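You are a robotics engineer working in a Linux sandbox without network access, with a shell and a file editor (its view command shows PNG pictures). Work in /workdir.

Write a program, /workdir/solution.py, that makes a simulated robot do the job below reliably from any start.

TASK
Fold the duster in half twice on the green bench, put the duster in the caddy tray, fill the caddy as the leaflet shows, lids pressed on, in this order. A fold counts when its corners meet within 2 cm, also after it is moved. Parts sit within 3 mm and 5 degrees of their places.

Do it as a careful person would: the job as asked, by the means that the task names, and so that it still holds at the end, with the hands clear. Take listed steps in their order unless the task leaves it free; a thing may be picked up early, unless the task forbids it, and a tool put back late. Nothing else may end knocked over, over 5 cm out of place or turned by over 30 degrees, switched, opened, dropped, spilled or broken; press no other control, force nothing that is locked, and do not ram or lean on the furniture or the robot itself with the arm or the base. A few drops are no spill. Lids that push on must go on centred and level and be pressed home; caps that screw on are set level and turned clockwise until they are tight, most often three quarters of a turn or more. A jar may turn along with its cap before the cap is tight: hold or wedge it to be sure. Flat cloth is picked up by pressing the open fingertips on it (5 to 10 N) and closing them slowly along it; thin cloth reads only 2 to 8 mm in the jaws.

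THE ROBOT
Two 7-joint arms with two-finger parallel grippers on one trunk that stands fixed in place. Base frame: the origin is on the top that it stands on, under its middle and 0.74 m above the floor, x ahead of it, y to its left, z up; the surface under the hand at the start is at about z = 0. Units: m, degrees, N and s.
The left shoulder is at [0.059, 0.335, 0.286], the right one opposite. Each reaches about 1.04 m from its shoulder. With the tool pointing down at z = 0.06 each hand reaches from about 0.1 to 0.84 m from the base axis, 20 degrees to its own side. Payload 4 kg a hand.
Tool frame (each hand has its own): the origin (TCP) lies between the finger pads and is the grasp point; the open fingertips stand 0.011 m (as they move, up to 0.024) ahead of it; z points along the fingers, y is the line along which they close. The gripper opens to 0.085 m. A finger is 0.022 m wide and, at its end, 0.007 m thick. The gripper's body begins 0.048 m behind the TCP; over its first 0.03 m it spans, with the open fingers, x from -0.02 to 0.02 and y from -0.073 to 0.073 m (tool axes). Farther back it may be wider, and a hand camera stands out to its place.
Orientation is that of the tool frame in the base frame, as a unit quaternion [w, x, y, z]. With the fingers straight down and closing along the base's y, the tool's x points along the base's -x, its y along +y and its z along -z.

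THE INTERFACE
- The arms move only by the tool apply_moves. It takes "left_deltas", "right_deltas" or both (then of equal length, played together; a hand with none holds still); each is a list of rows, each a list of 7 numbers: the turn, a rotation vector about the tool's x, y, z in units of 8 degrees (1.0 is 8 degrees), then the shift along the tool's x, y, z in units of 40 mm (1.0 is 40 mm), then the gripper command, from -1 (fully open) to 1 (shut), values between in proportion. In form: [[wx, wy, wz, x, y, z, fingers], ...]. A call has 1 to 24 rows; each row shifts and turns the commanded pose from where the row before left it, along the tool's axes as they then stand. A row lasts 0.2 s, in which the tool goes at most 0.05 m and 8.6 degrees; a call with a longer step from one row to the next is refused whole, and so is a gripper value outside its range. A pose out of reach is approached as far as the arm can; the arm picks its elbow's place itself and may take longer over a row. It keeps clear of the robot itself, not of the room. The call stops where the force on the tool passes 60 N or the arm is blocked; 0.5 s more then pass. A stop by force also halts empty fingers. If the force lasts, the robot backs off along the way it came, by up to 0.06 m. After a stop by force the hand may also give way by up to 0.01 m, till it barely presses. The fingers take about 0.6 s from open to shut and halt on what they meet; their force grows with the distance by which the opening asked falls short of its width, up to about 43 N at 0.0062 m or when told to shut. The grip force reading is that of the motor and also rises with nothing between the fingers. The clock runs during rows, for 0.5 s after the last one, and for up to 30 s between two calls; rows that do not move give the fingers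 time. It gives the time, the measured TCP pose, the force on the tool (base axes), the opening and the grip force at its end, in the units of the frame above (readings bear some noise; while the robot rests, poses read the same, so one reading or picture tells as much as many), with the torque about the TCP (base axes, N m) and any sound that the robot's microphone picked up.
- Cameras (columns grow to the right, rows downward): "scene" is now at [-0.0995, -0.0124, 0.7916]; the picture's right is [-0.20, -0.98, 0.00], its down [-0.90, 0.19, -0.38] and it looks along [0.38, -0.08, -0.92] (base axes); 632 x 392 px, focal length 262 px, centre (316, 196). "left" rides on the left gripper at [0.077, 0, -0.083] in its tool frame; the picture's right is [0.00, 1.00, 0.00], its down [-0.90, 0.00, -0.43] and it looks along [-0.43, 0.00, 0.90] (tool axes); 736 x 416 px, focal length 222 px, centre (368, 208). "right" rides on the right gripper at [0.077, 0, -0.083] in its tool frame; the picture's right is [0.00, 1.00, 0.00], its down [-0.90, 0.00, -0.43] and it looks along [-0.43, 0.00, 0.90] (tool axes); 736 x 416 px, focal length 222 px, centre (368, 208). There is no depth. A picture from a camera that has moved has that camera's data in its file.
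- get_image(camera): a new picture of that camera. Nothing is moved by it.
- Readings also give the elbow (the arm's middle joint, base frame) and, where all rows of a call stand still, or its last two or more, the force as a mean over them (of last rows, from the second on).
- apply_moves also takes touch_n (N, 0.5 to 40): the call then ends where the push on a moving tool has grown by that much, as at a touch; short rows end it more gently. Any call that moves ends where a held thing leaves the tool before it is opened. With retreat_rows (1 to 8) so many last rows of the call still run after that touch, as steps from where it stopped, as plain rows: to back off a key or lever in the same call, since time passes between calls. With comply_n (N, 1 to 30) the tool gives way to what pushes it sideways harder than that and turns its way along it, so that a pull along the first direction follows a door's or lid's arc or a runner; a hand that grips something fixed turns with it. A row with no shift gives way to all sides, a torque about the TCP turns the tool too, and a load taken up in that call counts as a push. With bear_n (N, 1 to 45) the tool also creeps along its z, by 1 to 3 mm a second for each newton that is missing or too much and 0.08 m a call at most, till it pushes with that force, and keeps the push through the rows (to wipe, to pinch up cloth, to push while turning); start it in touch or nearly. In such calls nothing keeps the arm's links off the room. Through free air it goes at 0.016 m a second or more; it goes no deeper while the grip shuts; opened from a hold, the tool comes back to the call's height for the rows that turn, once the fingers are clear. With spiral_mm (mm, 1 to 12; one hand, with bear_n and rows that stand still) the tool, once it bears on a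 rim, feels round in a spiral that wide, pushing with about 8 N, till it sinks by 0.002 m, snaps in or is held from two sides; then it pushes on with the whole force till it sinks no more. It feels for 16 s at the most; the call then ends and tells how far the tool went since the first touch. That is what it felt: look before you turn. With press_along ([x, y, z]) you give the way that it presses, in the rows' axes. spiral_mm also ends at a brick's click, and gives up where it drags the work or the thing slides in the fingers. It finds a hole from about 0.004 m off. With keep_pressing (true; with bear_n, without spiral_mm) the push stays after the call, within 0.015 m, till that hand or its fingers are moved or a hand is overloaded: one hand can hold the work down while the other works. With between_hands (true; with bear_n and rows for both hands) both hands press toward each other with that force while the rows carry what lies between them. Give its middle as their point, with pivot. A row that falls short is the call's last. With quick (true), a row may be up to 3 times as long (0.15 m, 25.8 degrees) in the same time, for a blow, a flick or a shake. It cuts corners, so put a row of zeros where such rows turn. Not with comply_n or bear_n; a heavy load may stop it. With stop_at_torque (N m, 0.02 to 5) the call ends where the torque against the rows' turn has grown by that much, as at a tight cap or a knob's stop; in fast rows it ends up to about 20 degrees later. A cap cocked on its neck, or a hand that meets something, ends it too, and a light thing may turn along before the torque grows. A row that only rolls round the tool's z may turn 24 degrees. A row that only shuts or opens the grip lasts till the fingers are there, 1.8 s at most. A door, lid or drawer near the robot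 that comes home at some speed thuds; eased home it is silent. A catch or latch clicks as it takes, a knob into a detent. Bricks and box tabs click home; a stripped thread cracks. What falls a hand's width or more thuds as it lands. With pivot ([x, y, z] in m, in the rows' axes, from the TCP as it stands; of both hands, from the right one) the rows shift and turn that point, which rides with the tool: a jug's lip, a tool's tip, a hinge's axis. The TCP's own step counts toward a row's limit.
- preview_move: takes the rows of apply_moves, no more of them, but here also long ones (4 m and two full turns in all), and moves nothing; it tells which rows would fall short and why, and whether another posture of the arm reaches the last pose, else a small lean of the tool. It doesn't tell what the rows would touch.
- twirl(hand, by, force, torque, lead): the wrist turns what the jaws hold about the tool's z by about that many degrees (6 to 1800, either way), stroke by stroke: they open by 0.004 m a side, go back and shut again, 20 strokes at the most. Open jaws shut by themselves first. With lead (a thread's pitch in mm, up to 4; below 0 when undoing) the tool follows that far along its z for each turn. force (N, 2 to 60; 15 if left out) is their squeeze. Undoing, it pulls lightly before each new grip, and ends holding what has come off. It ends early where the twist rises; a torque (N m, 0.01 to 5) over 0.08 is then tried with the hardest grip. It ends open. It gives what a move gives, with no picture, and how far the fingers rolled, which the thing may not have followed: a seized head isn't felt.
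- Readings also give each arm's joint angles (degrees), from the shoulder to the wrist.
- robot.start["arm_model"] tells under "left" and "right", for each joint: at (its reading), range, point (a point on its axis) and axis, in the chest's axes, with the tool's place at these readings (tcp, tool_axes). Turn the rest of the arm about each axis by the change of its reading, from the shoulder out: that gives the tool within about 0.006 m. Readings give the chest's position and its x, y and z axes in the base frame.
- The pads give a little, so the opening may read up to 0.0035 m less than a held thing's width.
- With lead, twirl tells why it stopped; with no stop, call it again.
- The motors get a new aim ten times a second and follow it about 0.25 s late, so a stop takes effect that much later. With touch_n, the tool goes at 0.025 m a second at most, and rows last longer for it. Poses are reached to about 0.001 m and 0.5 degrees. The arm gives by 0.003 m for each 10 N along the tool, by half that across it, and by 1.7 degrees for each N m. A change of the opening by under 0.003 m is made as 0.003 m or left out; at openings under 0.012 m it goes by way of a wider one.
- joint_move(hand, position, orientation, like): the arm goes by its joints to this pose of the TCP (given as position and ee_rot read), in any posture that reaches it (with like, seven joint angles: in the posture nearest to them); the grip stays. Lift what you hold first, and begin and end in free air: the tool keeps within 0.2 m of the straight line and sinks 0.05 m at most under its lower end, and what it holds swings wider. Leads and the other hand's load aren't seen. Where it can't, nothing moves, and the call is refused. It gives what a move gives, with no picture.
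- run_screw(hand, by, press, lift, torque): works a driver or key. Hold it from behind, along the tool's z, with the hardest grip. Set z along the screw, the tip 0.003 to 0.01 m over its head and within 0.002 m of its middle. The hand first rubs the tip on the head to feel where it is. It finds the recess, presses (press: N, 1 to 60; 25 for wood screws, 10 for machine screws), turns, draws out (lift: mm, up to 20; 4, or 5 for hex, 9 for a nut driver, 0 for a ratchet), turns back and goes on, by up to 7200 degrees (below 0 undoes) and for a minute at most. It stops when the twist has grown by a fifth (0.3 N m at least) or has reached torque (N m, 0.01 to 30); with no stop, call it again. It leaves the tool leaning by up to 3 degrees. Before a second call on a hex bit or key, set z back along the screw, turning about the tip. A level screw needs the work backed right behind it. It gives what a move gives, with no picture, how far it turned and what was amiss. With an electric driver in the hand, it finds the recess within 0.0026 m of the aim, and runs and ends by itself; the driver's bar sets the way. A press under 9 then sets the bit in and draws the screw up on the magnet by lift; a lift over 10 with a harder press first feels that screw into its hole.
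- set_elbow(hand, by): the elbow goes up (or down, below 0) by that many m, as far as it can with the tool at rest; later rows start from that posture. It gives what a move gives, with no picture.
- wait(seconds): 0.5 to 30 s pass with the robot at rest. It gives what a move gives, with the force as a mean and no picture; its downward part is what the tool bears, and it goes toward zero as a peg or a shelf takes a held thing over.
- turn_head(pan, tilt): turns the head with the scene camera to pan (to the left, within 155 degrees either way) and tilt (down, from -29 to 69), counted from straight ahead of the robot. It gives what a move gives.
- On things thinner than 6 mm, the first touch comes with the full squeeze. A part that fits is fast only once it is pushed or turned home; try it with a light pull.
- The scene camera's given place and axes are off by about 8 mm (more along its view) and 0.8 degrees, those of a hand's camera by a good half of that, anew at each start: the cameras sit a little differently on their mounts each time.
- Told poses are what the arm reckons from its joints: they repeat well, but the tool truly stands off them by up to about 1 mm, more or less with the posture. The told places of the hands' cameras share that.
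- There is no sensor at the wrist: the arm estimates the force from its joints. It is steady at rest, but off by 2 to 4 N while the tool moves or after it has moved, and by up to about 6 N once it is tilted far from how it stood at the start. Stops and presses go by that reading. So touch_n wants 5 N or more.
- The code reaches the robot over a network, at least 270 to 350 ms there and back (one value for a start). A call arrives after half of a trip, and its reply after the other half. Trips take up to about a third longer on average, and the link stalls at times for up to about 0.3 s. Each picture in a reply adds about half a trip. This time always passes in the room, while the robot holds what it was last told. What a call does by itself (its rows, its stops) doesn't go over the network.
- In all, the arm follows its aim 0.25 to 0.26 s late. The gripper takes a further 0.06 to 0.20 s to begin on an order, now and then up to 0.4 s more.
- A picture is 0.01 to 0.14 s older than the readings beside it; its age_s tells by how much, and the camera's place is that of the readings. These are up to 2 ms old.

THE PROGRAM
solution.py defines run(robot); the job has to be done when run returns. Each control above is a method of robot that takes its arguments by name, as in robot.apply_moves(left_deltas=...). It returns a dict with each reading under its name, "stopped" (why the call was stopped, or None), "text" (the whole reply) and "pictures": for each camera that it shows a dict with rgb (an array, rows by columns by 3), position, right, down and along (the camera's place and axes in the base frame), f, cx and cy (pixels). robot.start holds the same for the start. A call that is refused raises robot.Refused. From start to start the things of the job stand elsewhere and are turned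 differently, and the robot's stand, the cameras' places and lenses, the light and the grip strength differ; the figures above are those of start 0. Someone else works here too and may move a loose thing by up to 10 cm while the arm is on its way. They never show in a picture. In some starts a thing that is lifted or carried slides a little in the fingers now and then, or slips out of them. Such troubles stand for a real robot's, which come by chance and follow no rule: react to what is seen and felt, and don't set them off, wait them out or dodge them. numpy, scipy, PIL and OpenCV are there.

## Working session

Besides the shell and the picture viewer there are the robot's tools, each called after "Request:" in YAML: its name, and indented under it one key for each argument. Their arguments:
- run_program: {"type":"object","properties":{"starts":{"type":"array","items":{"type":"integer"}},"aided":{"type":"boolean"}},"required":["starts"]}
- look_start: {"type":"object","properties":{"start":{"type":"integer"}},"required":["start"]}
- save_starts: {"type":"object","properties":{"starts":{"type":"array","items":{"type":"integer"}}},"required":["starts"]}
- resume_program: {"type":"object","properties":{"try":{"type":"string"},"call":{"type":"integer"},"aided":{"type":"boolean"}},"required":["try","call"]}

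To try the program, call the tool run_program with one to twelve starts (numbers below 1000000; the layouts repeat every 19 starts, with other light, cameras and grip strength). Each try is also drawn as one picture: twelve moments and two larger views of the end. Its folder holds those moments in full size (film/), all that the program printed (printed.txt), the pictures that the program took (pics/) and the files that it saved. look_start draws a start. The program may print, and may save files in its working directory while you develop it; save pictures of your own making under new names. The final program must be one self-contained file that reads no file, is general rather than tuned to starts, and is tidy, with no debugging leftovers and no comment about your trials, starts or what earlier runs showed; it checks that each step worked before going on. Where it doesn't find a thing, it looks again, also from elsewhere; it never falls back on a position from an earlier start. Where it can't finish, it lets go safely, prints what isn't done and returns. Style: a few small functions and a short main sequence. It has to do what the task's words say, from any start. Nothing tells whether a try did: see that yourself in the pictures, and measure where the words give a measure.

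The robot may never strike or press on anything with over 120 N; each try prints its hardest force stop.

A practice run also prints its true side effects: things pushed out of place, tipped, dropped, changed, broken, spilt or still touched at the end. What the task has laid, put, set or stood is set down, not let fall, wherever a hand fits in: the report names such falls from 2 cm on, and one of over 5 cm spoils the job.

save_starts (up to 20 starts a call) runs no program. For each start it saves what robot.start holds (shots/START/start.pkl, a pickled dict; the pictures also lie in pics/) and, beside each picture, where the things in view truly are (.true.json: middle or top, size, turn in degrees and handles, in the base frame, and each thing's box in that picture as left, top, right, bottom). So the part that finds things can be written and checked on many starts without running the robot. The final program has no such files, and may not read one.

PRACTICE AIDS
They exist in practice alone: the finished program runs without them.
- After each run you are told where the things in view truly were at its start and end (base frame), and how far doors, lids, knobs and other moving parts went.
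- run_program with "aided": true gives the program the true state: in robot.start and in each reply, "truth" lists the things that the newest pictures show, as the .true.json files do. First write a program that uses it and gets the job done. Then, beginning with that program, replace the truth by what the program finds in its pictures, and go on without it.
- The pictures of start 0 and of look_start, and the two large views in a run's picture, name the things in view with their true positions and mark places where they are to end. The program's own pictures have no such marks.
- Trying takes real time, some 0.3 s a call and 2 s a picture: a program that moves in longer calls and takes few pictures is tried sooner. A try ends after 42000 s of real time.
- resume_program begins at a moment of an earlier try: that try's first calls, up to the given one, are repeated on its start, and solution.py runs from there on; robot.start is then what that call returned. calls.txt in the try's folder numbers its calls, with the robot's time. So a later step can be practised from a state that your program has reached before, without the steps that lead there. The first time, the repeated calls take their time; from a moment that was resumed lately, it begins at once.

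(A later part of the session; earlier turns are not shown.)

Request:
run_program:
  starts: [0,1,2,4,5,12,13,14,15,16,17,18]
  aided: true

```text
start 0: the program ran to its end; ended at 405 s after 189 calls; force stops 0; side effects: none; picture: runs/028_start0/film.png
truly, at the start (base frame, m): duster middle [0.365, 0.42, 0.017], its own corners [[0.29, 0.347, 0.012], [0.268, 0.432, 0.014], [0.429, 0.43, 0.001], [0.409, 0.327, 0.001]], 25% lying open; green bench top [0.375, -0.085, 0.0], turned 90.0 degrees; caddy tray top [0.415, -0.028, 0.018], turned 90.0 degrees; small oil bottle middle [0.147, -0.386, 0.015], turned -90.0 degrees; small cleaner bottle middle [0.269, -0.431, 0.015], turned 180.0 degrees; small cream bottle middle [0.278, -0.203, 0.053], turned 119.0 degrees; polish tin middle [0.195, 0.052, 0.022], turned -177.0 degrees; polish tin middle [0.272, -0.048, 0.026], turned 83.0 degrees; shine brush middle [0.187, -0.301, 0.023], turned 127.0 degrees; polish knob middle [0.357, -0.447, 0.014], turned -37.0 degrees; polish lid middle [0.466, -0.357, 0.017], turned 21.0 degrees; polish lid middle [0.201, -0.122, 0.016], turned -10.0 degrees; care caddy middle [0.415, -0.107, 0.026], turned -90.0 degrees; caddy board middle [0.365, -0.155, 0.006], turned -90.0 degrees; caddy leaflet middle [0.664, -0.065, 0.133], turned -93.0 degrees
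truly, at the end (base frame, m): duster middle [0.403, -0.023, 0.021], its own corners [[0.333, 0.044, 0.024], [0.335, 0.05, 0.019], [0.327, 0.047, 0.02], [0.327, 0.039, 0.025]], 26% lying open; green bench top [0.375, -0.085, 0.0], turned 90.0 degrees; caddy tray top [0.415, -0.028, 0.018], turned 90.0 degrees; small oil bottle middle [0.147, -0.386, 0.015], turned -90.0 degrees; small cleaner bottle middle [0.269, -0.431, 0.015], turned 180.0 degrees; small cream bottle middle [0.278, -0.203, 0.053], turned 119.0 degrees; polish tin middle [0.195, 0.052, 0.022], turned -177.0 degrees; polish tin middle [0.272, -0.048, 0.026], turned 83.0 degrees; shine brush middle [0.187, -0.301, 0.023], turned 127.0 degrees; polish knob middle [0.357, -0.447, 0.014], turned -37.0 degrees; polish lid middle [0.466, -0.357, 0.017], turned 21.0 degrees; polish lid middle [0.201, -0.122, 0.016], turned -10.0 degrees; care caddy middle [0.415, -0.107, 0.026], turned -90.0 degrees; caddy board middle [0.365, -0.155, 0.006], turned -90.0 degrees; caddy leaflet middle [0.664, -0.065, 0.133], turned -93.0 degrees
truly, parts that move: brown mailer right inner wall turns from 90 (shut) to 0 (open) degrees: 0 at the start, 0 to 0 on the way, 0 at the end; brown mailer right wall top turns from 90 (shut) to 0 (open) degrees: 0 at the start, 0 to 0 on the way, 0 at the end; brown mailer right outer wall turns from 90 (shut) to 0 (open) degrees: -0 at the start, -0 to -0 on the way, -0 at the end

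start 1: the program ran to its end; ended at 426 s after 191 calls; force stops 0; side effects: none; picture: runs/028_start1/film.png
truly, at the start (base frame, m): duster middle [0.391, 0.361, 0.022], its own corners [[0.322, 0.299, 0.005], [0.308, 0.387, 0.001], [0.439, 0.337, 0.025], [0.438, 0.268, 0.001]], 20% lying open; green bench top [0.325, -0.135, 0.0], turned 90.0 degrees; caddy tray top [0.365, -0.078, 0.018], turned 90.0 degrees; small oil bottle middle [0.414, -0.489, 0.015], turned 2.0 degrees; small cleaner bottle middle [0.264, -0.383, 0.053], turned -104.0 degrees; small cream bottle middle [0.31, -0.395, 0.053], turned -90.0 degrees; polish tin middle [0.184, 0.043, 0.021], turned -31.0 degrees; polish tin middle [0.175, -0.051, 0.026], turned -46.0 degrees; shine brush middle [0.185, -0.407, 0.028], turned -102.0 degrees; polish knob middle [0.26, -0.432, 0.035], turned 76.0 degrees; polish lid middle [0.192, -0.315, 0.017], turned -172.0 degrees; polish lid middle [0.178, -0.169, 0.017], turned -65.0 degrees; caddy leaflet middle [0.593, -0.259, 0.133], turned -90.0 degrees; care caddy middle [0.365, -0.157, 0.026], turned -90.0 degrees; caddy board middle [0.315, -0.205, 0.006], turned -90.0 degrees
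truly, at the end (base frame, m): duster middle [0.364, -0.07, 0.022], its own corners [[0.303, 0.003, 0.026], [0.306, 0.01, 0.019], [0.295, 0.009, 0.019], [0.292, -0.004, 0.02]], 27% lying open; green bench top [0.325, -0.135, 0.0], turned 90.0 degrees; caddy tray top [0.365, -0.078, 0.018], turned 90.0 degrees; small oil bottle middle [0.414, -0.489, 0.015], turned 2.0 degrees; small cleaner bottle middle [0.264, -0.383, 0.053], turned -104.0 degrees; small cream bottle middle [0.31, -0.395, 0.053], turned -90.0 degrees; polish tin middle [0.184, 0.043, 0.021], turned -31.0 degrees; polish tin middle [0.175, -0.051, 0.026], turned -46.0 degrees; shine brush middle [0.185, -0.407, 0.028], turned -102.0 degrees; polish knob middle [0.26, -0.432, 0.035], turned 76.0 degrees; polish lid middle [0.192, -0.315, 0.017], turned -172.0 degrees; polish lid middle [0.178, -0.169, 0.017], turned -65.0 degrees; care caddy middle [0.365, -0.157, 0.026], turned -90.0 degrees; caddy board middle [0.315, -0.205, 0.006], turned -90.0 degrees; caddy leaflet middle [0.593, -0.259, 0.133], turned -90.0 degrees
truly, parts that move: brown mailer right inner wall turns from 90 (shut) to 0 (open) degrees: 0 at the start, 0 to 0 on the way, 0 at the end; brown mailer right lid wing turns from 90 (shut) to 0 (open) degrees: 0 at the start, 0 to 0 on the way, 0 at the end; brown mailer right outer wall turns from 90 (shut) to 0 (open) degrees: -0 at the start, -0 to -0 on the way, -0 at the end; brown mailer right wall top turns from 90 (shut) to 0 (open) degrees: 0 at the start, 0 to 0 on the way, 0 at the end

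start 2: the program ran to its end; ended at 422 s after 186 calls; force stops 0; side effects: none; picture: runs/028_start2/film.png
truly, at the start (base frame, m): duster middle [0.385, 0.302, 0.017], its own corners [[0.294, 0.245, 0.001], [0.292, 0.323, 0.018], [0.478, 0.327, 0.001], [0.452, 0.223, 0.001]], 25% lying open; green bench top [0.375, -0.185, 0.0], turned 90.0 degrees; caddy tray top [0.415, -0.128, 0.018], turned 90.0 degrees; small oil bottle middle [0.335, -0.545, 0.015], turned -1.0 degrees; small cleaner bottle middle [0.305, -0.423, 0.053], turned 77.0 degrees; small cream bottle middle [0.383, -0.432, 0.053], turned -52.0 degrees; polish tin middle [0.213, -0.021, 0.026], turned -177.0 degrees; polish tin middle [0.192, -0.111, 0.021], turned 115.0 degrees; shine brush middle [0.234, -0.507, 0.023], turned 149.0 degrees; polish knob middle [0.413, -0.547, 0.014], turned -157.0 degrees; polish lid middle [0.26, -0.311, 0.017], turned -22.0 degrees; polish lid middle [0.225, -0.192, 0.017], turned -95.0 degrees; care caddy middle [0.415, -0.207, 0.026], turned -90.0 degrees; caddy board middle [0.365, -0.255, 0.006], turned -90.0 degrees; caddy leaflet middle [0.648, -0.245, 0.133], turned -89.0 degrees
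truly, at the end (base frame, m): duster middle [0.421, -0.123, 0.022], its own corners [[0.358, -0.051, 0.024], [0.364, -0.043, 0.019], [0.355, -0.045, 0.02], [0.352, -0.054, 0.024]], 27% lying open; green bench top [0.375, -0.185, 0.0], turned 90.0 degrees; caddy tray top [0.415, -0.128, 0.018], turned 90.0 degrees; small oil bottle middle [0.335, -0.545, 0.015], turned -1.0 degrees; small cleaner bottle middle [0.305, -0.423, 0.053], turned 77.0 degrees; small cream bottle middle [0.383, -0.432, 0.053], turned -52.0 degrees; polish tin middle [0.213, -0.021, 0.026], turned -177.0 degrees; polish tin middle [0.192, -0.111, 0.021], turned 115.0 degrees; shine brush middle [0.234, -0.507, 0.023], turned 149.0 degrees; polish knob middle [0.413, -0.547, 0.014], turned -157.0 degrees; polish lid middle [0.26, -0.311, 0.017], turned -22.0 degrees; polish lid middle [0.225, -0.192, 0.017], turned -95.0 degrees; care caddy middle [0.415, -0.207, 0.026], turned -90.0 degrees; caddy board middle [0.365, -0.255, 0.006], turned -90.0 degrees; caddy leaflet middle [0.648, -0.245, 0.133], turned -89.0 degrees
truly, parts that move: brown mailer right inner wall turns from 90 (shut) to 0 (open) degrees: 0 at the start, 0 to 0 on the way, 0 at the end; brown mailer right wall top turns from 90 (shut) to 0 (open) degrees: 0 at the start, 0 to 0 on the way, 0 at the end; brown mailer right front ear turns from 90 (shut) to 0 (open) degrees: -0 at the start, -0 to -0 on the way, -0 at the end

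start 4: the program ran to its end; ended at 433 s after 191 calls; force stops 0; side effects: none; picture: runs/028_start4/film.png
truly, at the start (base frame, m): duster middle [0.388, 0.344, 0.018], its own corners [[0.303, 0.277, 0.014], [0.295, 0.354, 0.008], [0.446, 0.356, 0.001], [0.433, 0.251, 0.001]], 21% lying open; green bench top [0.375, -0.135, 0.0], turned 90.0 degrees; caddy tray top [0.415, -0.078, 0.018], turned 90.0 degrees; small oil bottle middle [0.364, -0.49, 0.015], turned 2.0 degrees; small cleaner bottle middle [0.482, -0.374, 0.053], turned 83.0 degrees; small cream bottle middle [0.434, -0.481, 0.015], turned -1.0 degrees; polish tin middle [0.222, 0.009, 0.026], turned -70.0 degrees; polish tin middle [0.329, -0.39, 0.026], turned -174.0 degrees; shine brush middle [0.206, -0.412, 0.028], turned 162.0 degrees; polish knob middle [0.495, -0.502, 0.014], turned 0.0 degrees; polish lid middle [0.21, -0.311, 0.017], turned 163.0 degrees; polish lid middle [0.25, -0.181, 0.017], turned 90.0 degrees; caddy leaflet middle [0.661, -0.147, 0.133], turned -88.0 degrees; care caddy middle [0.415, -0.157, 0.026], turned -90.0 degrees; caddy board middle [0.365, -0.205, 0.006], turned -90.0 degrees
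truly, at the end (base frame, m): duster middle [0.404, -0.072, 0.021], its own corners [[0.333, -0.007, 0.024], [0.336, 0.0, 0.019], [0.327, -0.003, 0.02], [0.325, -0.012, 0.023]], 27% lying open; green bench top [0.375, -0.135, 0.0], turned 90.0 degrees; caddy tray top [0.415, -0.078, 0.018], turned 90.0 degrees; small oil bottle middle [0.364, -0.49, 0.015], turned 2.0 degrees; small cleaner bottle middle [0.482, -0.374, 0.053], turned 83.0 degrees; small cream bottle middle [0.434, -0.481, 0.015], turned -1.0 degrees; polish tin middle [0.222, 0.009, 0.026], turned -70.0 degrees; polish tin middle [0.329, -0.39, 0.026], turned -174.0 degrees; shine brush middle [0.206, -0.412, 0.028], turned 162.0 degrees; polish knob middle [0.495, -0.502, 0.014], turned 0.0 degrees; polish lid middle [0.21, -0.311, 0.017], turned 163.0 degrees; polish lid middle [0.25, -0.181, 0.017], turned 90.0 degrees; care caddy middle [0.415, -0.157, 0.026], turned -90.0 degrees; caddy board middle [0.365, -0.205, 0.006], turned -90.0 degrees; caddy leaflet middle [0.661, -0.147, 0.133], turned -88.0 degrees
truly, parts that move: brown mailer right inner wall turns from 90 (shut) to 0 (open) degrees: 0 at the start, 0 to 0 on the way, 0 at the end; brown mailer right wall top turns from 90 (shut) to 0 (open) degrees: 0 at the start, 0 to 0 on the way, 0 at the end

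start 5: the program ran to its end; ended at 423 s after 192 calls; force stops 0; side effects: none; picture: runs/028_start5/film.png
truly, at the start (base frame, m): duster middle [0.403, 0.285, 0.016], its own corners [[0.307, 0.26, 0.001], [0.335, 0.347, 0.01], [0.473, 0.258, 0.001], [0.415, 0.185, 0.001]], 25% lying open; green bench top [0.375, -0.185, 0.0], turned 90.0 degrees; caddy tray top [0.415, -0.128, 0.018], turned 90.0 degrees; small oil bottle middle [0.269, -0.388, 0.053], turned 101.0 degrees; small cleaner bottle middle [0.571, -0.509, 0.015], turned -112.0 degrees; small cream bottle middle [0.47, -0.549, 0.015], turned -179.0 degrees; polish tin middle [0.208, -0.05, 0.026], turned -23.0 degrees; polish tin middle [0.192, -0.128, 0.021], turned -96.0 degrees; shine brush middle [0.194, -0.45, 0.025], turned 162.0 degrees; polish knob middle [0.315, -0.553, 0.014], turned -170.0 degrees; polish lid middle [0.228, -0.31, 0.017], turned 36.0 degrees; polish lid middle [0.25, -0.231, 0.017], turned 90.0 degrees; caddy leaflet middle [0.666, -0.244, 0.133], turned -91.0 degrees; care caddy middle [0.415, -0.207, 0.026], turned -90.0 degrees; caddy board middle [0.365, -0.255, 0.006], turned -90.0 degrees
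truly, at the end (base frame, m): duster middle [0.415, -0.126, 0.021], its own corners [[0.346, -0.059, 0.024], [0.35, -0.049, 0.019], [0.341, -0.053, 0.02], [0.34, -0.063, 0.022]], 28% lying open; green bench top [0.375, -0.185, 0.0], turned 90.0 degrees; caddy tray top [0.415, -0.128, 0.018], turned 90.0 degrees; small oil bottle middle [0.269, -0.388, 0.053], turned 101.0 degrees; small cleaner bottle middle [0.571, -0.509, 0.015], turned -112.0 degrees; small cream bottle middle [0.47, -0.549, 0.015], turned -179.0 degrees; polish tin middle [0.208, -0.05, 0.026], turned -23.0 degrees; polish tin middle [0.192, -0.128, 0.021], turned -96.0 degrees; shine brush middle [0.194, -0.45, 0.025], turned 162.0 degrees; polish knob middle [0.315, -0.553, 0.014], turned -170.0 degrees; polish lid middle [0.228, -0.31, 0.017], turned 36.0 degrees; polish lid middle [0.25, -0.231, 0.017], turned 90.0 degrees; care caddy middle [0.415, -0.207, 0.026], turned -90.0 degrees; caddy board middle [0.365, -0.255, 0.006], turned -90.0 degrees; caddy leaflet middle [0.666, -0.244, 0.133], turned -91.0 degrees
truly, parts that move: brown mailer right inner wall turns from 90 (shut) to 0 (open) degrees: 0 at the start, 0 to 0 on the way, 0 at the end; brown mailer right wall top turns from 90 (shut) to 0 (open) degrees: 0 at the start, 0 to 0 on the way, 0 at the end

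start 12: the program ran to its end; ended at 461 s after 217 calls; force stops 0; side effects: none; picture: runs/028_start12/film.png
truly, at the start (base frame, m): duster middle [0.398, 0.289, 0.018], its own corners [[0.33, 0.22, 0.01], [0.308, 0.315, 0.005], [0.453, 0.268, 0.025], [0.455, 0.212, 0.001]], 21% lying open; green bench top [0.375, -0.185, 0.0], turned 90.0 degrees; caddy tray top [0.415, -0.128, 0.018], turned 90.0 degrees; small oil bottle middle [0.221, -0.546, 0.015], turned 180.0 degrees; small cleaner bottle middle [0.499, -0.549, 0.015], turned -180.0 degrees; small cream bottle middle [0.346, -0.538, 0.015], turned 178.0 degrees; polish tin middle [0.25, -0.06, 0.026], turned -90.0 degrees; polish tin middle [0.25, -0.145, 0.026], turned -90.0 degrees; shine brush middle [0.237, -0.427, 0.028], turned -90.0 degrees; polish knob middle [0.409, -0.53, 0.014], turned 6.0 degrees; polish lid middle [0.218, -0.314, 0.017], turned 170.0 degrees; polish lid middle [0.219, -0.219, 0.017], turned 100.0 degrees; caddy leaflet middle [0.649, -0.196, 0.133], turned -88.0 degrees; caddy board middle [0.365, -0.255, 0.006], turned -90.0 degrees; care caddy middle [0.415, -0.207, 0.026], turned -90.0 degrees
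truly, at the end (base frame, m): duster middle [0.411, -0.123, 0.021], its own corners [[0.344, -0.053, 0.025], [0.349, -0.045, 0.022], [0.339, -0.048, 0.022], [0.339, -0.058, 0.023]], 28% lying open; green bench top [0.375, -0.185, 0.0], turned 90.0 degrees; caddy tray top [0.415, -0.128, 0.018], turned 90.0 degrees; small oil bottle middle [0.221, -0.546, 0.015], turned 180.0 degrees; small cleaner bottle middle [0.499, -0.549, 0.015], turned -180.0 degrees; small cream bottle middle [0.346, -0.538, 0.015], turned 178.0 degrees; polish tin middle [0.25, -0.06, 0.026], turned -90.0 degrees; polish tin middle [0.25, -0.145, 0.026], turned -90.0 degrees; shine brush middle [0.237, -0.427, 0.028], turned -90.0 degrees; polish knob middle [0.409, -0.53, 0.014], turned 6.0 degrees; polish lid middle [0.218, -0.314, 0.017], turned 170.0 degrees; polish lid middle [0.219, -0.219, 0.017], turned 100.0 degrees; care caddy middle [0.415, -0.207, 0.026], turned -90.0 degrees; caddy board middle [0.365, -0.255, 0.006], turned -90.0 degrees; caddy leaflet middle [0.649, -0.196, 0.133], turned -88.0 degrees
truly, parts that move: brown mailer right inner wall turns from 90 (shut) to 0 (open) degrees: 0 at the start, 0 to 0 on the way, 0 at the end; brown mailer right wall top turns from 90 (shut) to 0 (open) degrees: 0 at the start, 0 to 0 on the way, 0 at the end; brown mailer right outer wall turns from 90 (shut) to 0 (open) degrees: -0 at the start, -0 to -0 on the way, -0 at the end; brown mailer right front ear turns from 90 (shut) to 0 (open) degrees: -0 at the start, -0 to -0 on the way, -0 at the end

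start 13: the program ran to its end; ended at 384 s after 168 calls; force stops 0; side effects: none; picture: runs/028_start13/film.png
truly, at the start (base frame, m): duster middle [0.453, 0.41, 0.02], its own corners [[0.364, 0.356, 0.011], [0.371, 0.443, 0.003], [0.518, 0.391, 0.001], [0.481, 0.317, 0.001]], 21% lying open; green bench top [0.375, -0.085, 0.0], turned 90.0 degrees; caddy tray top [0.415, -0.028, 0.018], turned 90.0 degrees; small oil bottle middle [0.475, -0.372, 0.053], turned 134.0 degrees; small cleaner bottle middle [0.365, -0.335, 0.053], turned 68.0 degrees; small cream bottle middle [0.164, -0.337, 0.015], turned 89.0 degrees; polish tin middle [0.271, 0.028, 0.026], turned -87.0 degrees; polish tin middle [0.195, 0.014, 0.022], turned -17.0 degrees; shine brush middle [0.276, -0.332, 0.028], turned 4.0 degrees; polish knob middle [0.318, -0.459, 0.014], turned 170.0 degrees; polish lid middle [0.25, -0.217, 0.017], turned 90.0 degrees; polish lid middle [0.215, -0.116, 0.017], turned -87.0 degrees; caddy leaflet middle [0.65, -0.174, 0.133], turned -89.0 degrees; care caddy middle [0.415, -0.107, 0.026], turned -90.0 degrees; caddy board middle [0.365, -0.155, 0.006], turned -90.0 degrees
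truly, at the end (base frame, m): duster middle [0.279, 0.179, 0.008], its own corners [[0.239, 0.295, 0.002], [0.237, 0.286, 0.001], [0.22, 0.085, 0.001], [0.194, 0.114, 0.056]], 35% lying open; green bench top [0.375, -0.085, 0.0], turned 90.0 degrees; caddy tray top [0.415, -0.028, 0.018], turned 90.0 degrees; small oil bottle middle [0.475, -0.372, 0.053], turned 134.0 degrees; small cleaner bottle middle [0.365, -0.335, 0.053], turned 68.0 degrees; small cream bottle middle [0.164, -0.337, 0.015], turned 89.0 degrees; polish tin middle [0.271, 0.028, 0.026], turned -87.0 degrees; polish tin middle [0.195, 0.014, 0.022], turned -17.0 degrees; shine brush middle [0.276, -0.332, 0.028], turned 4.0 degrees; polish knob middle [0.318, -0.459, 0.014], turned 170.0 degrees; polish lid middle [0.25, -0.217, 0.017], turned 90.0 degrees; polish lid middle [0.215, -0.116, 0.017], turned -87.0 degrees; care caddy middle [0.415, -0.107, 0.026], turned -90.0 degrees; caddy board middle [0.365, -0.155, 0.006], turned -90.0 degrees; caddy leaflet middle [0.65, -0.174, 0.133], turned -89.0 degrees
truly, parts that move: brown mailer right inner wall turns from 90 (shut) to 0 (open) degrees: 0 at the start, 0 to 0 on the way, 0 at the end; brown mailer right wall top turns from 90 (shut) to 0 (open) degrees: 0 at the start, 0 to 0 on the way, 0 at the end; brown mailer right outer wall turns from 90 (shut) to 0 (open) degrees: -0 at the start, -0 to -0 on the way, -0 at the end

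start 14: the program ran to its end; ended at 394 s after 185 calls; force stops 0; side effects: none; picture: runs/028_start14/film.png
truly, at the start (base frame, m): duster middle [0.422, 0.319, 0.019], its own corners [[0.34, 0.262, 0.001], [0.331, 0.354, 0.009], [0.495, 0.312, 0.001], [0.468, 0.227, 0.001]], 25% lying open; green bench top [0.375, -0.185, 0.0], turned 90.0 degrees; caddy tray top [0.415, -0.128, 0.018], turned 90.0 degrees; small oil bottle middle [0.413, -0.546, 0.015], turned 0.0 degrees; small cleaner bottle middle [0.236, -0.42, 0.053], turned -17.0 degrees; small cream bottle middle [0.351, -0.425, 0.053], turned -45.0 degrees; polish tin middle [0.24, -0.041, 0.026], turned 76.0 degrees; polish tin middle [0.248, -0.127, 0.026], turned 31.0 degrees; polish knob middle [0.283, -0.546, 0.014], turned 8.0 degrees; polish lid middle [0.217, -0.323, 0.017], turned 165.0 degrees; polish lid middle [0.261, -0.221, 0.017], turned 140.0 degrees; care caddy middle [0.415, -0.207, 0.026], turned -90.0 degrees; caddy board middle [0.365, -0.255, 0.006], turned -90.0 degrees; caddy leaflet middle [0.671, -0.16, 0.133], turned -92.0 degrees
truly, at the end (base frame, m): duster middle [0.422, -0.119, 0.022], its own corners [[0.36, -0.045, 0.024], [0.367, -0.038, 0.019], [0.358, -0.039, 0.02], [0.355, -0.046, 0.023]], 27% lying open; green bench top [0.375, -0.185, 0.0], turned 90.0 degrees; caddy tray top [0.415, -0.128, 0.018], turned 90.0 degrees; small oil bottle middle [0.413, -0.546, 0.015], turned 0.0 degrees; small cleaner bottle middle [0.236, -0.42, 0.053], turned -17.0 degrees; small cream bottle middle [0.351, -0.425, 0.053], turned -45.0 degrees; polish tin middle [0.24, -0.041, 0.026], turned 76.0 degrees; polish tin middle [0.248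, -0.127, 0.026], turned 31.0 degrees; shine brush middle [0.19, -0.473, 0.024], turned -3.0 degrees; polish knob middle [0.283, -0.546, 0.014], turned 8.0 degrees; polish lid middle [0.217, -0.323, 0.017], turned 165.0 degrees; polish lid middle [0.261, -0.221, 0.017], turned 140.0 degrees; care caddy middle [0.415, -0.207, 0.026], turned -90.0 degrees; caddy board middle [0.365, -0.255, 0.006], turned -90.0 degrees; caddy leaflet middle [0.671, -0.16, 0.133], turned -92.0 degrees
truly, parts that move: brown mailer right inner wall turns from 90 (shut) to 0 (open) degrees: 0 at the start, 0 to 0 on the way, 0 at the end; brown mailer right wall top turns from 90 (shut) to 0 (open) degrees: 0 at the start, 0 to 0 on the way, 0 at the end; brown mailer right outer wall turns from 90 (shut) to 0 (open) degrees: -0 at the start, -0 to -0 on the way, -0 at the end

start 15: the program ran to its end; ended at 425 s after 190 calls; force stops 0; side effects: none; picture: runs/028_start15/film.png
truly, at the start (base frame, m): duster middle [0.378, 0.254, 0.018], its own corners [[0.296, 0.187, 0.016], [0.28, 0.258, 0.017], [0.452, 0.273, 0.001], [0.41, 0.158, 0.001]], 23% lying open; green bench top [0.375, -0.185, 0.0], turned 90.0 degrees; caddy tray top [0.415, -0.128, 0.018], turned 90.0 degrees; small oil bottle middle [0.379, -0.531, 0.015], turned 0.0 degrees; small cleaner bottle middle [0.29, -0.478, 0.053], turned 20.0 degrees; small cream bottle middle [0.436, -0.457, 0.053], turned -20.0 degrees; polish tin middle [0.234, -0.023, 0.026], turned 66.0 degrees; polish tin middle [0.25, -0.145, 0.026], turned -90.0 degrees; shine brush middle [0.19, -0.52, 0.014], turned 147.0 degrees; polish knob middle [0.138, -0.385, 0.014], turned -101.0 degrees; polish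 lid middle [0.192, -0.311, 0.013], turned -6.0 degrees; polish lid middle [0.25, -0.218, 0.017], turned -4.0 degrees; care caddy middle [0.415, -0.207, 0.026], turned -90.0 degrees; caddy board middle [0.365, -0.255, 0.006], turned -90.0 degrees; caddy leaflet middle [0.654, -0.172, 0.133], turned -89.0 degrees
truly, at the end (base frame, m): duster middle [0.412, -0.121, 0.021], its own corners [[0.347, -0.051, 0.024], [0.353, -0.043, 0.019], [0.341, -0.046, 0.023], [0.34, -0.054, 0.023]], 28% lying open; green bench top [0.375, -0.185, 0.0], turned 90.0 degrees; caddy tray top [0.415, -0.128, 0.018], turned 90.0 degrees; small oil bottle middle [0.379, -0.531, 0.015], turned 0.0 degrees; small cleaner bottle middle [0.29, -0.478, 0.053], turned 20.0 degrees; small cream bottle middle [0.436, -0.457, 0.053], turned -20.0 degrees; polish tin middle [0.234, -0.023, 0.026], turned 66.0 degrees; polish tin middle [0.25, -0.145, 0.026], turned -90.0 degrees; shine brush middle [0.19, -0.52, 0.014], turned 147.0 degrees; polish knob middle [0.138, -0.385, 0.014], turned -101.0 degrees; polish lid middle [0.192, -0.311, 0.013], turned -6.0 degrees; polish lid middle [0.25, -0.218, 0.017], turned -4.0 degrees; care caddy middle [0.415, -0.207, 0.026], turned -90.0 degrees; caddy board middle [0.365, -0.255, 0.006], turned -90.0 degrees; caddy leaflet middle [0.654, -0.172, 0.133], turned -89.0 degrees
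truly, parts that move: brown mailer right inner wall turns from 90 (shut) to 0 (open) degrees: 0 at the start, 0 to 0 on the way, 0 at the end; brown mailer right wall top turns from 90 (shut) to 0 (open) degrees: 0 at the start, 0 to 0 on the way, 0 at the end; brown mailer right lid wing turns from 90 (shut) to 0 (open) degrees: 0 at the start, 0 to 0 on the way, 0 at the end

start 16: the program ran to its end; ended at 577 s after 270 calls; force stops 0; side effects: none; picture: runs/028_start16/film.png
truly, at the start (base frame, m): duster middle [0.372, 0.397, 0.021], its own corners [[0.32, 0.367, 0.001], [0.292, 0.436, 0.003], [0.402, 0.368, 0.029], [0.413, 0.305, 0.001]], 20% lying open; green bench top [0.375, -0.085, 0.0], turned 90.0 degrees; caddy tray top [0.415, -0.028, 0.018], turned 90.0 degrees; small oil bottle middle [0.309, -0.325, 0.053], turned 101.0 degrees; small cleaner bottle middle [0.486, -0.442, 0.015], turned -179.0 degrees; small cream bottle middle [0.36, -0.345, 0.053], turned -90.0 degrees; polish tin middle [0.196, 0.053, 0.023], turned 125.0 degrees; polish tin middle [0.25, -0.045, 0.026], turned -90.0 degrees; shine brush middle [0.206, -0.399, 0.025], turned 26.0 degrees; polish knob middle [0.363, -0.438, 0.014], turned -10.0 degrees; polish lid middle [0.25, -0.217, 0.017], turned 90.0 degrees; polish lid middle [0.226, -0.139, 0.017], turned -116.0 degrees; care caddy middle [0.415, -0.107, 0.026], turned -90.0 degrees; caddy board middle [0.365, -0.155, 0.006], turned -90.0 degrees; caddy leaflet middle [0.663, -0.095, 0.133], turned -87.0 degrees
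truly, at the end (base frame, m): duster middle [0.405, -0.028, 0.022], its own corners [[0.336, 0.035, 0.025], [0.342, 0.048, 0.022], [0.328, 0.046, 0.02], [0.324, 0.023, 0.024]], 28% lying open; caddy tray top [0.415, -0.028, 0.018], turned 90.0 degrees; small oil bottle middle [0.309, -0.325, 0.053], turned 101.0 degrees; small cream bottle middle [0.36, -0.345, 0.053], turned -90.0 degrees; polish tin middle [0.196, 0.053, 0.023], turned 125.0 degrees; polish tin middle [0.25, -0.045, 0.026], turned -90.0 degrees; shine brush middle [0.206, -0.399, 0.025], turned 26.0 degrees; polish lid middle [0.25, -0.217, 0.017], turned 90.0 degrees; polish lid middle [0.226, -0.139, 0.017], turned -116.0 degrees; care caddy middle [0.415, -0.107, 0.026], turned -90.0 degrees; caddy board middle [0.365, -0.155, 0.006], turned -90.0 degrees; caddy leaflet middle [0.663, -0.095, 0.133], turned -87.0 degrees
truly, parts that move: brown mailer right inner wall turns from 90 (shut) to 0 (open) degrees: 0 at the start, 0 to 0 on the way, 0 at the end; brown mailer right lid wing turns from 90 (shut) to 0 (open) degrees: 0 at the start, 0 to 0 on the way, 0 at the end; brown mailer right front ear turns from 90 (shut) to 0 (open) degrees: -0 at the start, -0 to -0 on the way, -0 at the end; brown mailer right wall top turns from 90 (shut) to 0 (open) degrees: 0 at the start, 0 to 0 on the way, 0 at the end

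start 17: the program ran to its end; ended at 465 s after 198 calls; force stops 0; side effects: none; picture: runs/028_start17/film.png
truly, at the start (base frame, m): duster middle [0.287, 0.331, 0.019], its own corners [[0.209, 0.269, 0.007], [0.201, 0.356, 0.014], [0.368, 0.34, 0.001], [0.315, 0.235, 0.001]], 22% lying open; green bench top [0.325, -0.135, 0.0], turned 90.0 degrees; caddy tray top [0.365, -0.078, 0.018], turned 90.0 degrees; small oil bottle middle [0.415, -0.406, 0.053], turned -74.0 degrees; small cleaner bottle middle [0.536, -0.395, 0.015], turned -93.0 degrees; small cream bottle middle [0.281, -0.487, 0.015], turned -6.0 degrees; polish tin middle [0.149, 0.041, 0.022], turned -87.0 degrees; polish tin middle [0.157, -0.11, 0.026], turned 176.0 degrees; shine brush middle [0.206, -0.333, 0.028], turned 171.0 degrees; polish knob middle [0.235, -0.421, 0.035], turned -57.0 degrees; polish lid middle [0.2, -0.267, 0.017], turned 90.0 degrees; polish lid middle [0.2, -0.181, 0.017], turned 90.0 degrees; caddy leaflet middle [0.612, -0.114, 0.133], turned -85.0 degrees; care caddy middle [0.365, -0.157, 0.026], turned -90.0 degrees; caddy board middle [0.315, -0.205, 0.006], turned -90.0 degrees
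truly, at the end (base frame, m): duster middle [0.37, -0.068, 0.021], its own corners [[0.31, 0.009, 0.025], [0.312, 0.012, 0.019], [0.305, 0.012, 0.022], [0.301, 0.004, 0.024]], 27% lying open; green bench top [0.325, -0.135, 0.0], turned 90.0 degrees; caddy tray top [0.365, -0.078, 0.018], turned 90.0 degrees; small oil bottle middle [0.415, -0.406, 0.053], turned -74.0 degrees; small cleaner bottle middle [0.536, -0.395, 0.015], turned -93.0 degrees; small cream bottle middle [0.281, -0.487, 0.015], turned -6.0 degrees; polish tin middle [0.149, 0.041, 0.022], turned -87.0 degrees; polish tin middle [0.157, -0.11, 0.026], turned 176.0 degrees; shine brush middle [0.206, -0.333, 0.028], turned 171.0 degrees; polish knob middle [0.235, -0.421, 0.035], turned -57.0 degrees; polish lid middle [0.2, -0.267, 0.017], turned 90.0 degrees; polish lid middle [0.2, -0.181, 0.017], turned 90.0 degrees; care caddy middle [0.365, -0.157, 0.026], turned -90.0 degrees; caddy board middle [0.315, -0.205, 0.006], turned -90.0 degrees; caddy leaflet middle [0.612, -0.114, 0.133], turned -85.0 degrees
truly, parts that move: brown mailer right inner wall turns from 90 (shut) to 0 (open) degrees: 0 at the start, 0 to 0 on the way, 0 at the end; brown mailer right outer wall turns from 90 (shut) to 0 (open) degrees: -0 at the start, -0 to -0 on the way, -0 at the end; brown mailer right wall top turns from 90 (shut) to 0 (open) degrees: 0 at the start, 0 to 0 on the way, 0 at the end

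start 18: the program ran to its end; ended at 592 s after 269 calls; force stops 0; side effects: none; picture: runs/028_start18/film.png
truly, at the start (base frame, m): duster middle [0.341, 0.354, 0.02], its own corners [[0.29, 0.325, 0.001], [0.259, 0.388, 0.008], [0.353, 0.327, 0.05], [0.395, 0.26, 0.001]], 20% lying open; green bench top [0.375, -0.135, 0.0], turned 90.0 degrees; caddy tray top [0.415, -0.078, 0.018], turned 90.0 degrees; small oil bottle middle [0.391, -0.481, 0.015], turned 0.0 degrees; small cleaner bottle middle [0.509, -0.429, 0.053], turned -2.0 degrees; small cream bottle middle [0.413, -0.37, 0.053], turned 23.0 degrees; polish tin middle [0.219, -0.016, 0.026], turned 172.0 degrees; polish tin middle [0.211, -0.095, 0.026], turned 57.0 degrees; shine brush middle [0.2, -0.347, 0.027], turned -177.0 degrees; polish knob middle [0.297, -0.395, 0.035], turned -90.0 degrees; polish lid middle [0.25, -0.267, 0.017], turned 90.0 degrees; polish lid middle [0.207, -0.188, 0.017], turned 166.0 degrees; caddy leaflet middle [0.671, -0.203, 0.133], turned -87.0 degrees; care caddy middle [0.415, -0.157, 0.026], turned -90.0 degrees; caddy board middle [0.365, -0.205, 0.006], turned -90.0 degrees
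truly, at the end (base frame, m): duster middle [0.304, 0.163, 0.005], its own corners [[0.236, 0.236, 0.004], [0.258, 0.211, 0.001], [0.233, 0.235, 0.001], [0.23, 0.227, 0.008]], 27% lying open; polish tin middle [0.219, -0.016, 0.026], turned 172.0 degrees; care caddy middle [0.415, -0.157, 0.026], turned -90.0 degrees; caddy board middle [0.365, -0.205, 0.006], turned -90.0 degrees
truly, parts that move: brown mailer right inner wall turns from 90 (shut) to 0 (open) degrees: 0 at the start, 0 to 0 on the way, 0 at the end; brown mailer right wall top turns from 90 (shut) to 0 (open) degrees: 0 at the start, 0 to 0 on the way, 0 at the end; brown mailer right outer wall turns from 90 (shut) to 0 (open) degrees: -0 at the start, -0 to -0 on the way, -0 at the end; brown mailer right lid wing turns from 90 (shut) to 0 (open) degrees: 0 at the start, 0 to 0 on the way, 0 at the end; brown mailer right front ear turns from 90 (shut) to 0 (open) degrees: -0 at the start, -0 to -0 on the way, -0 at the end
```

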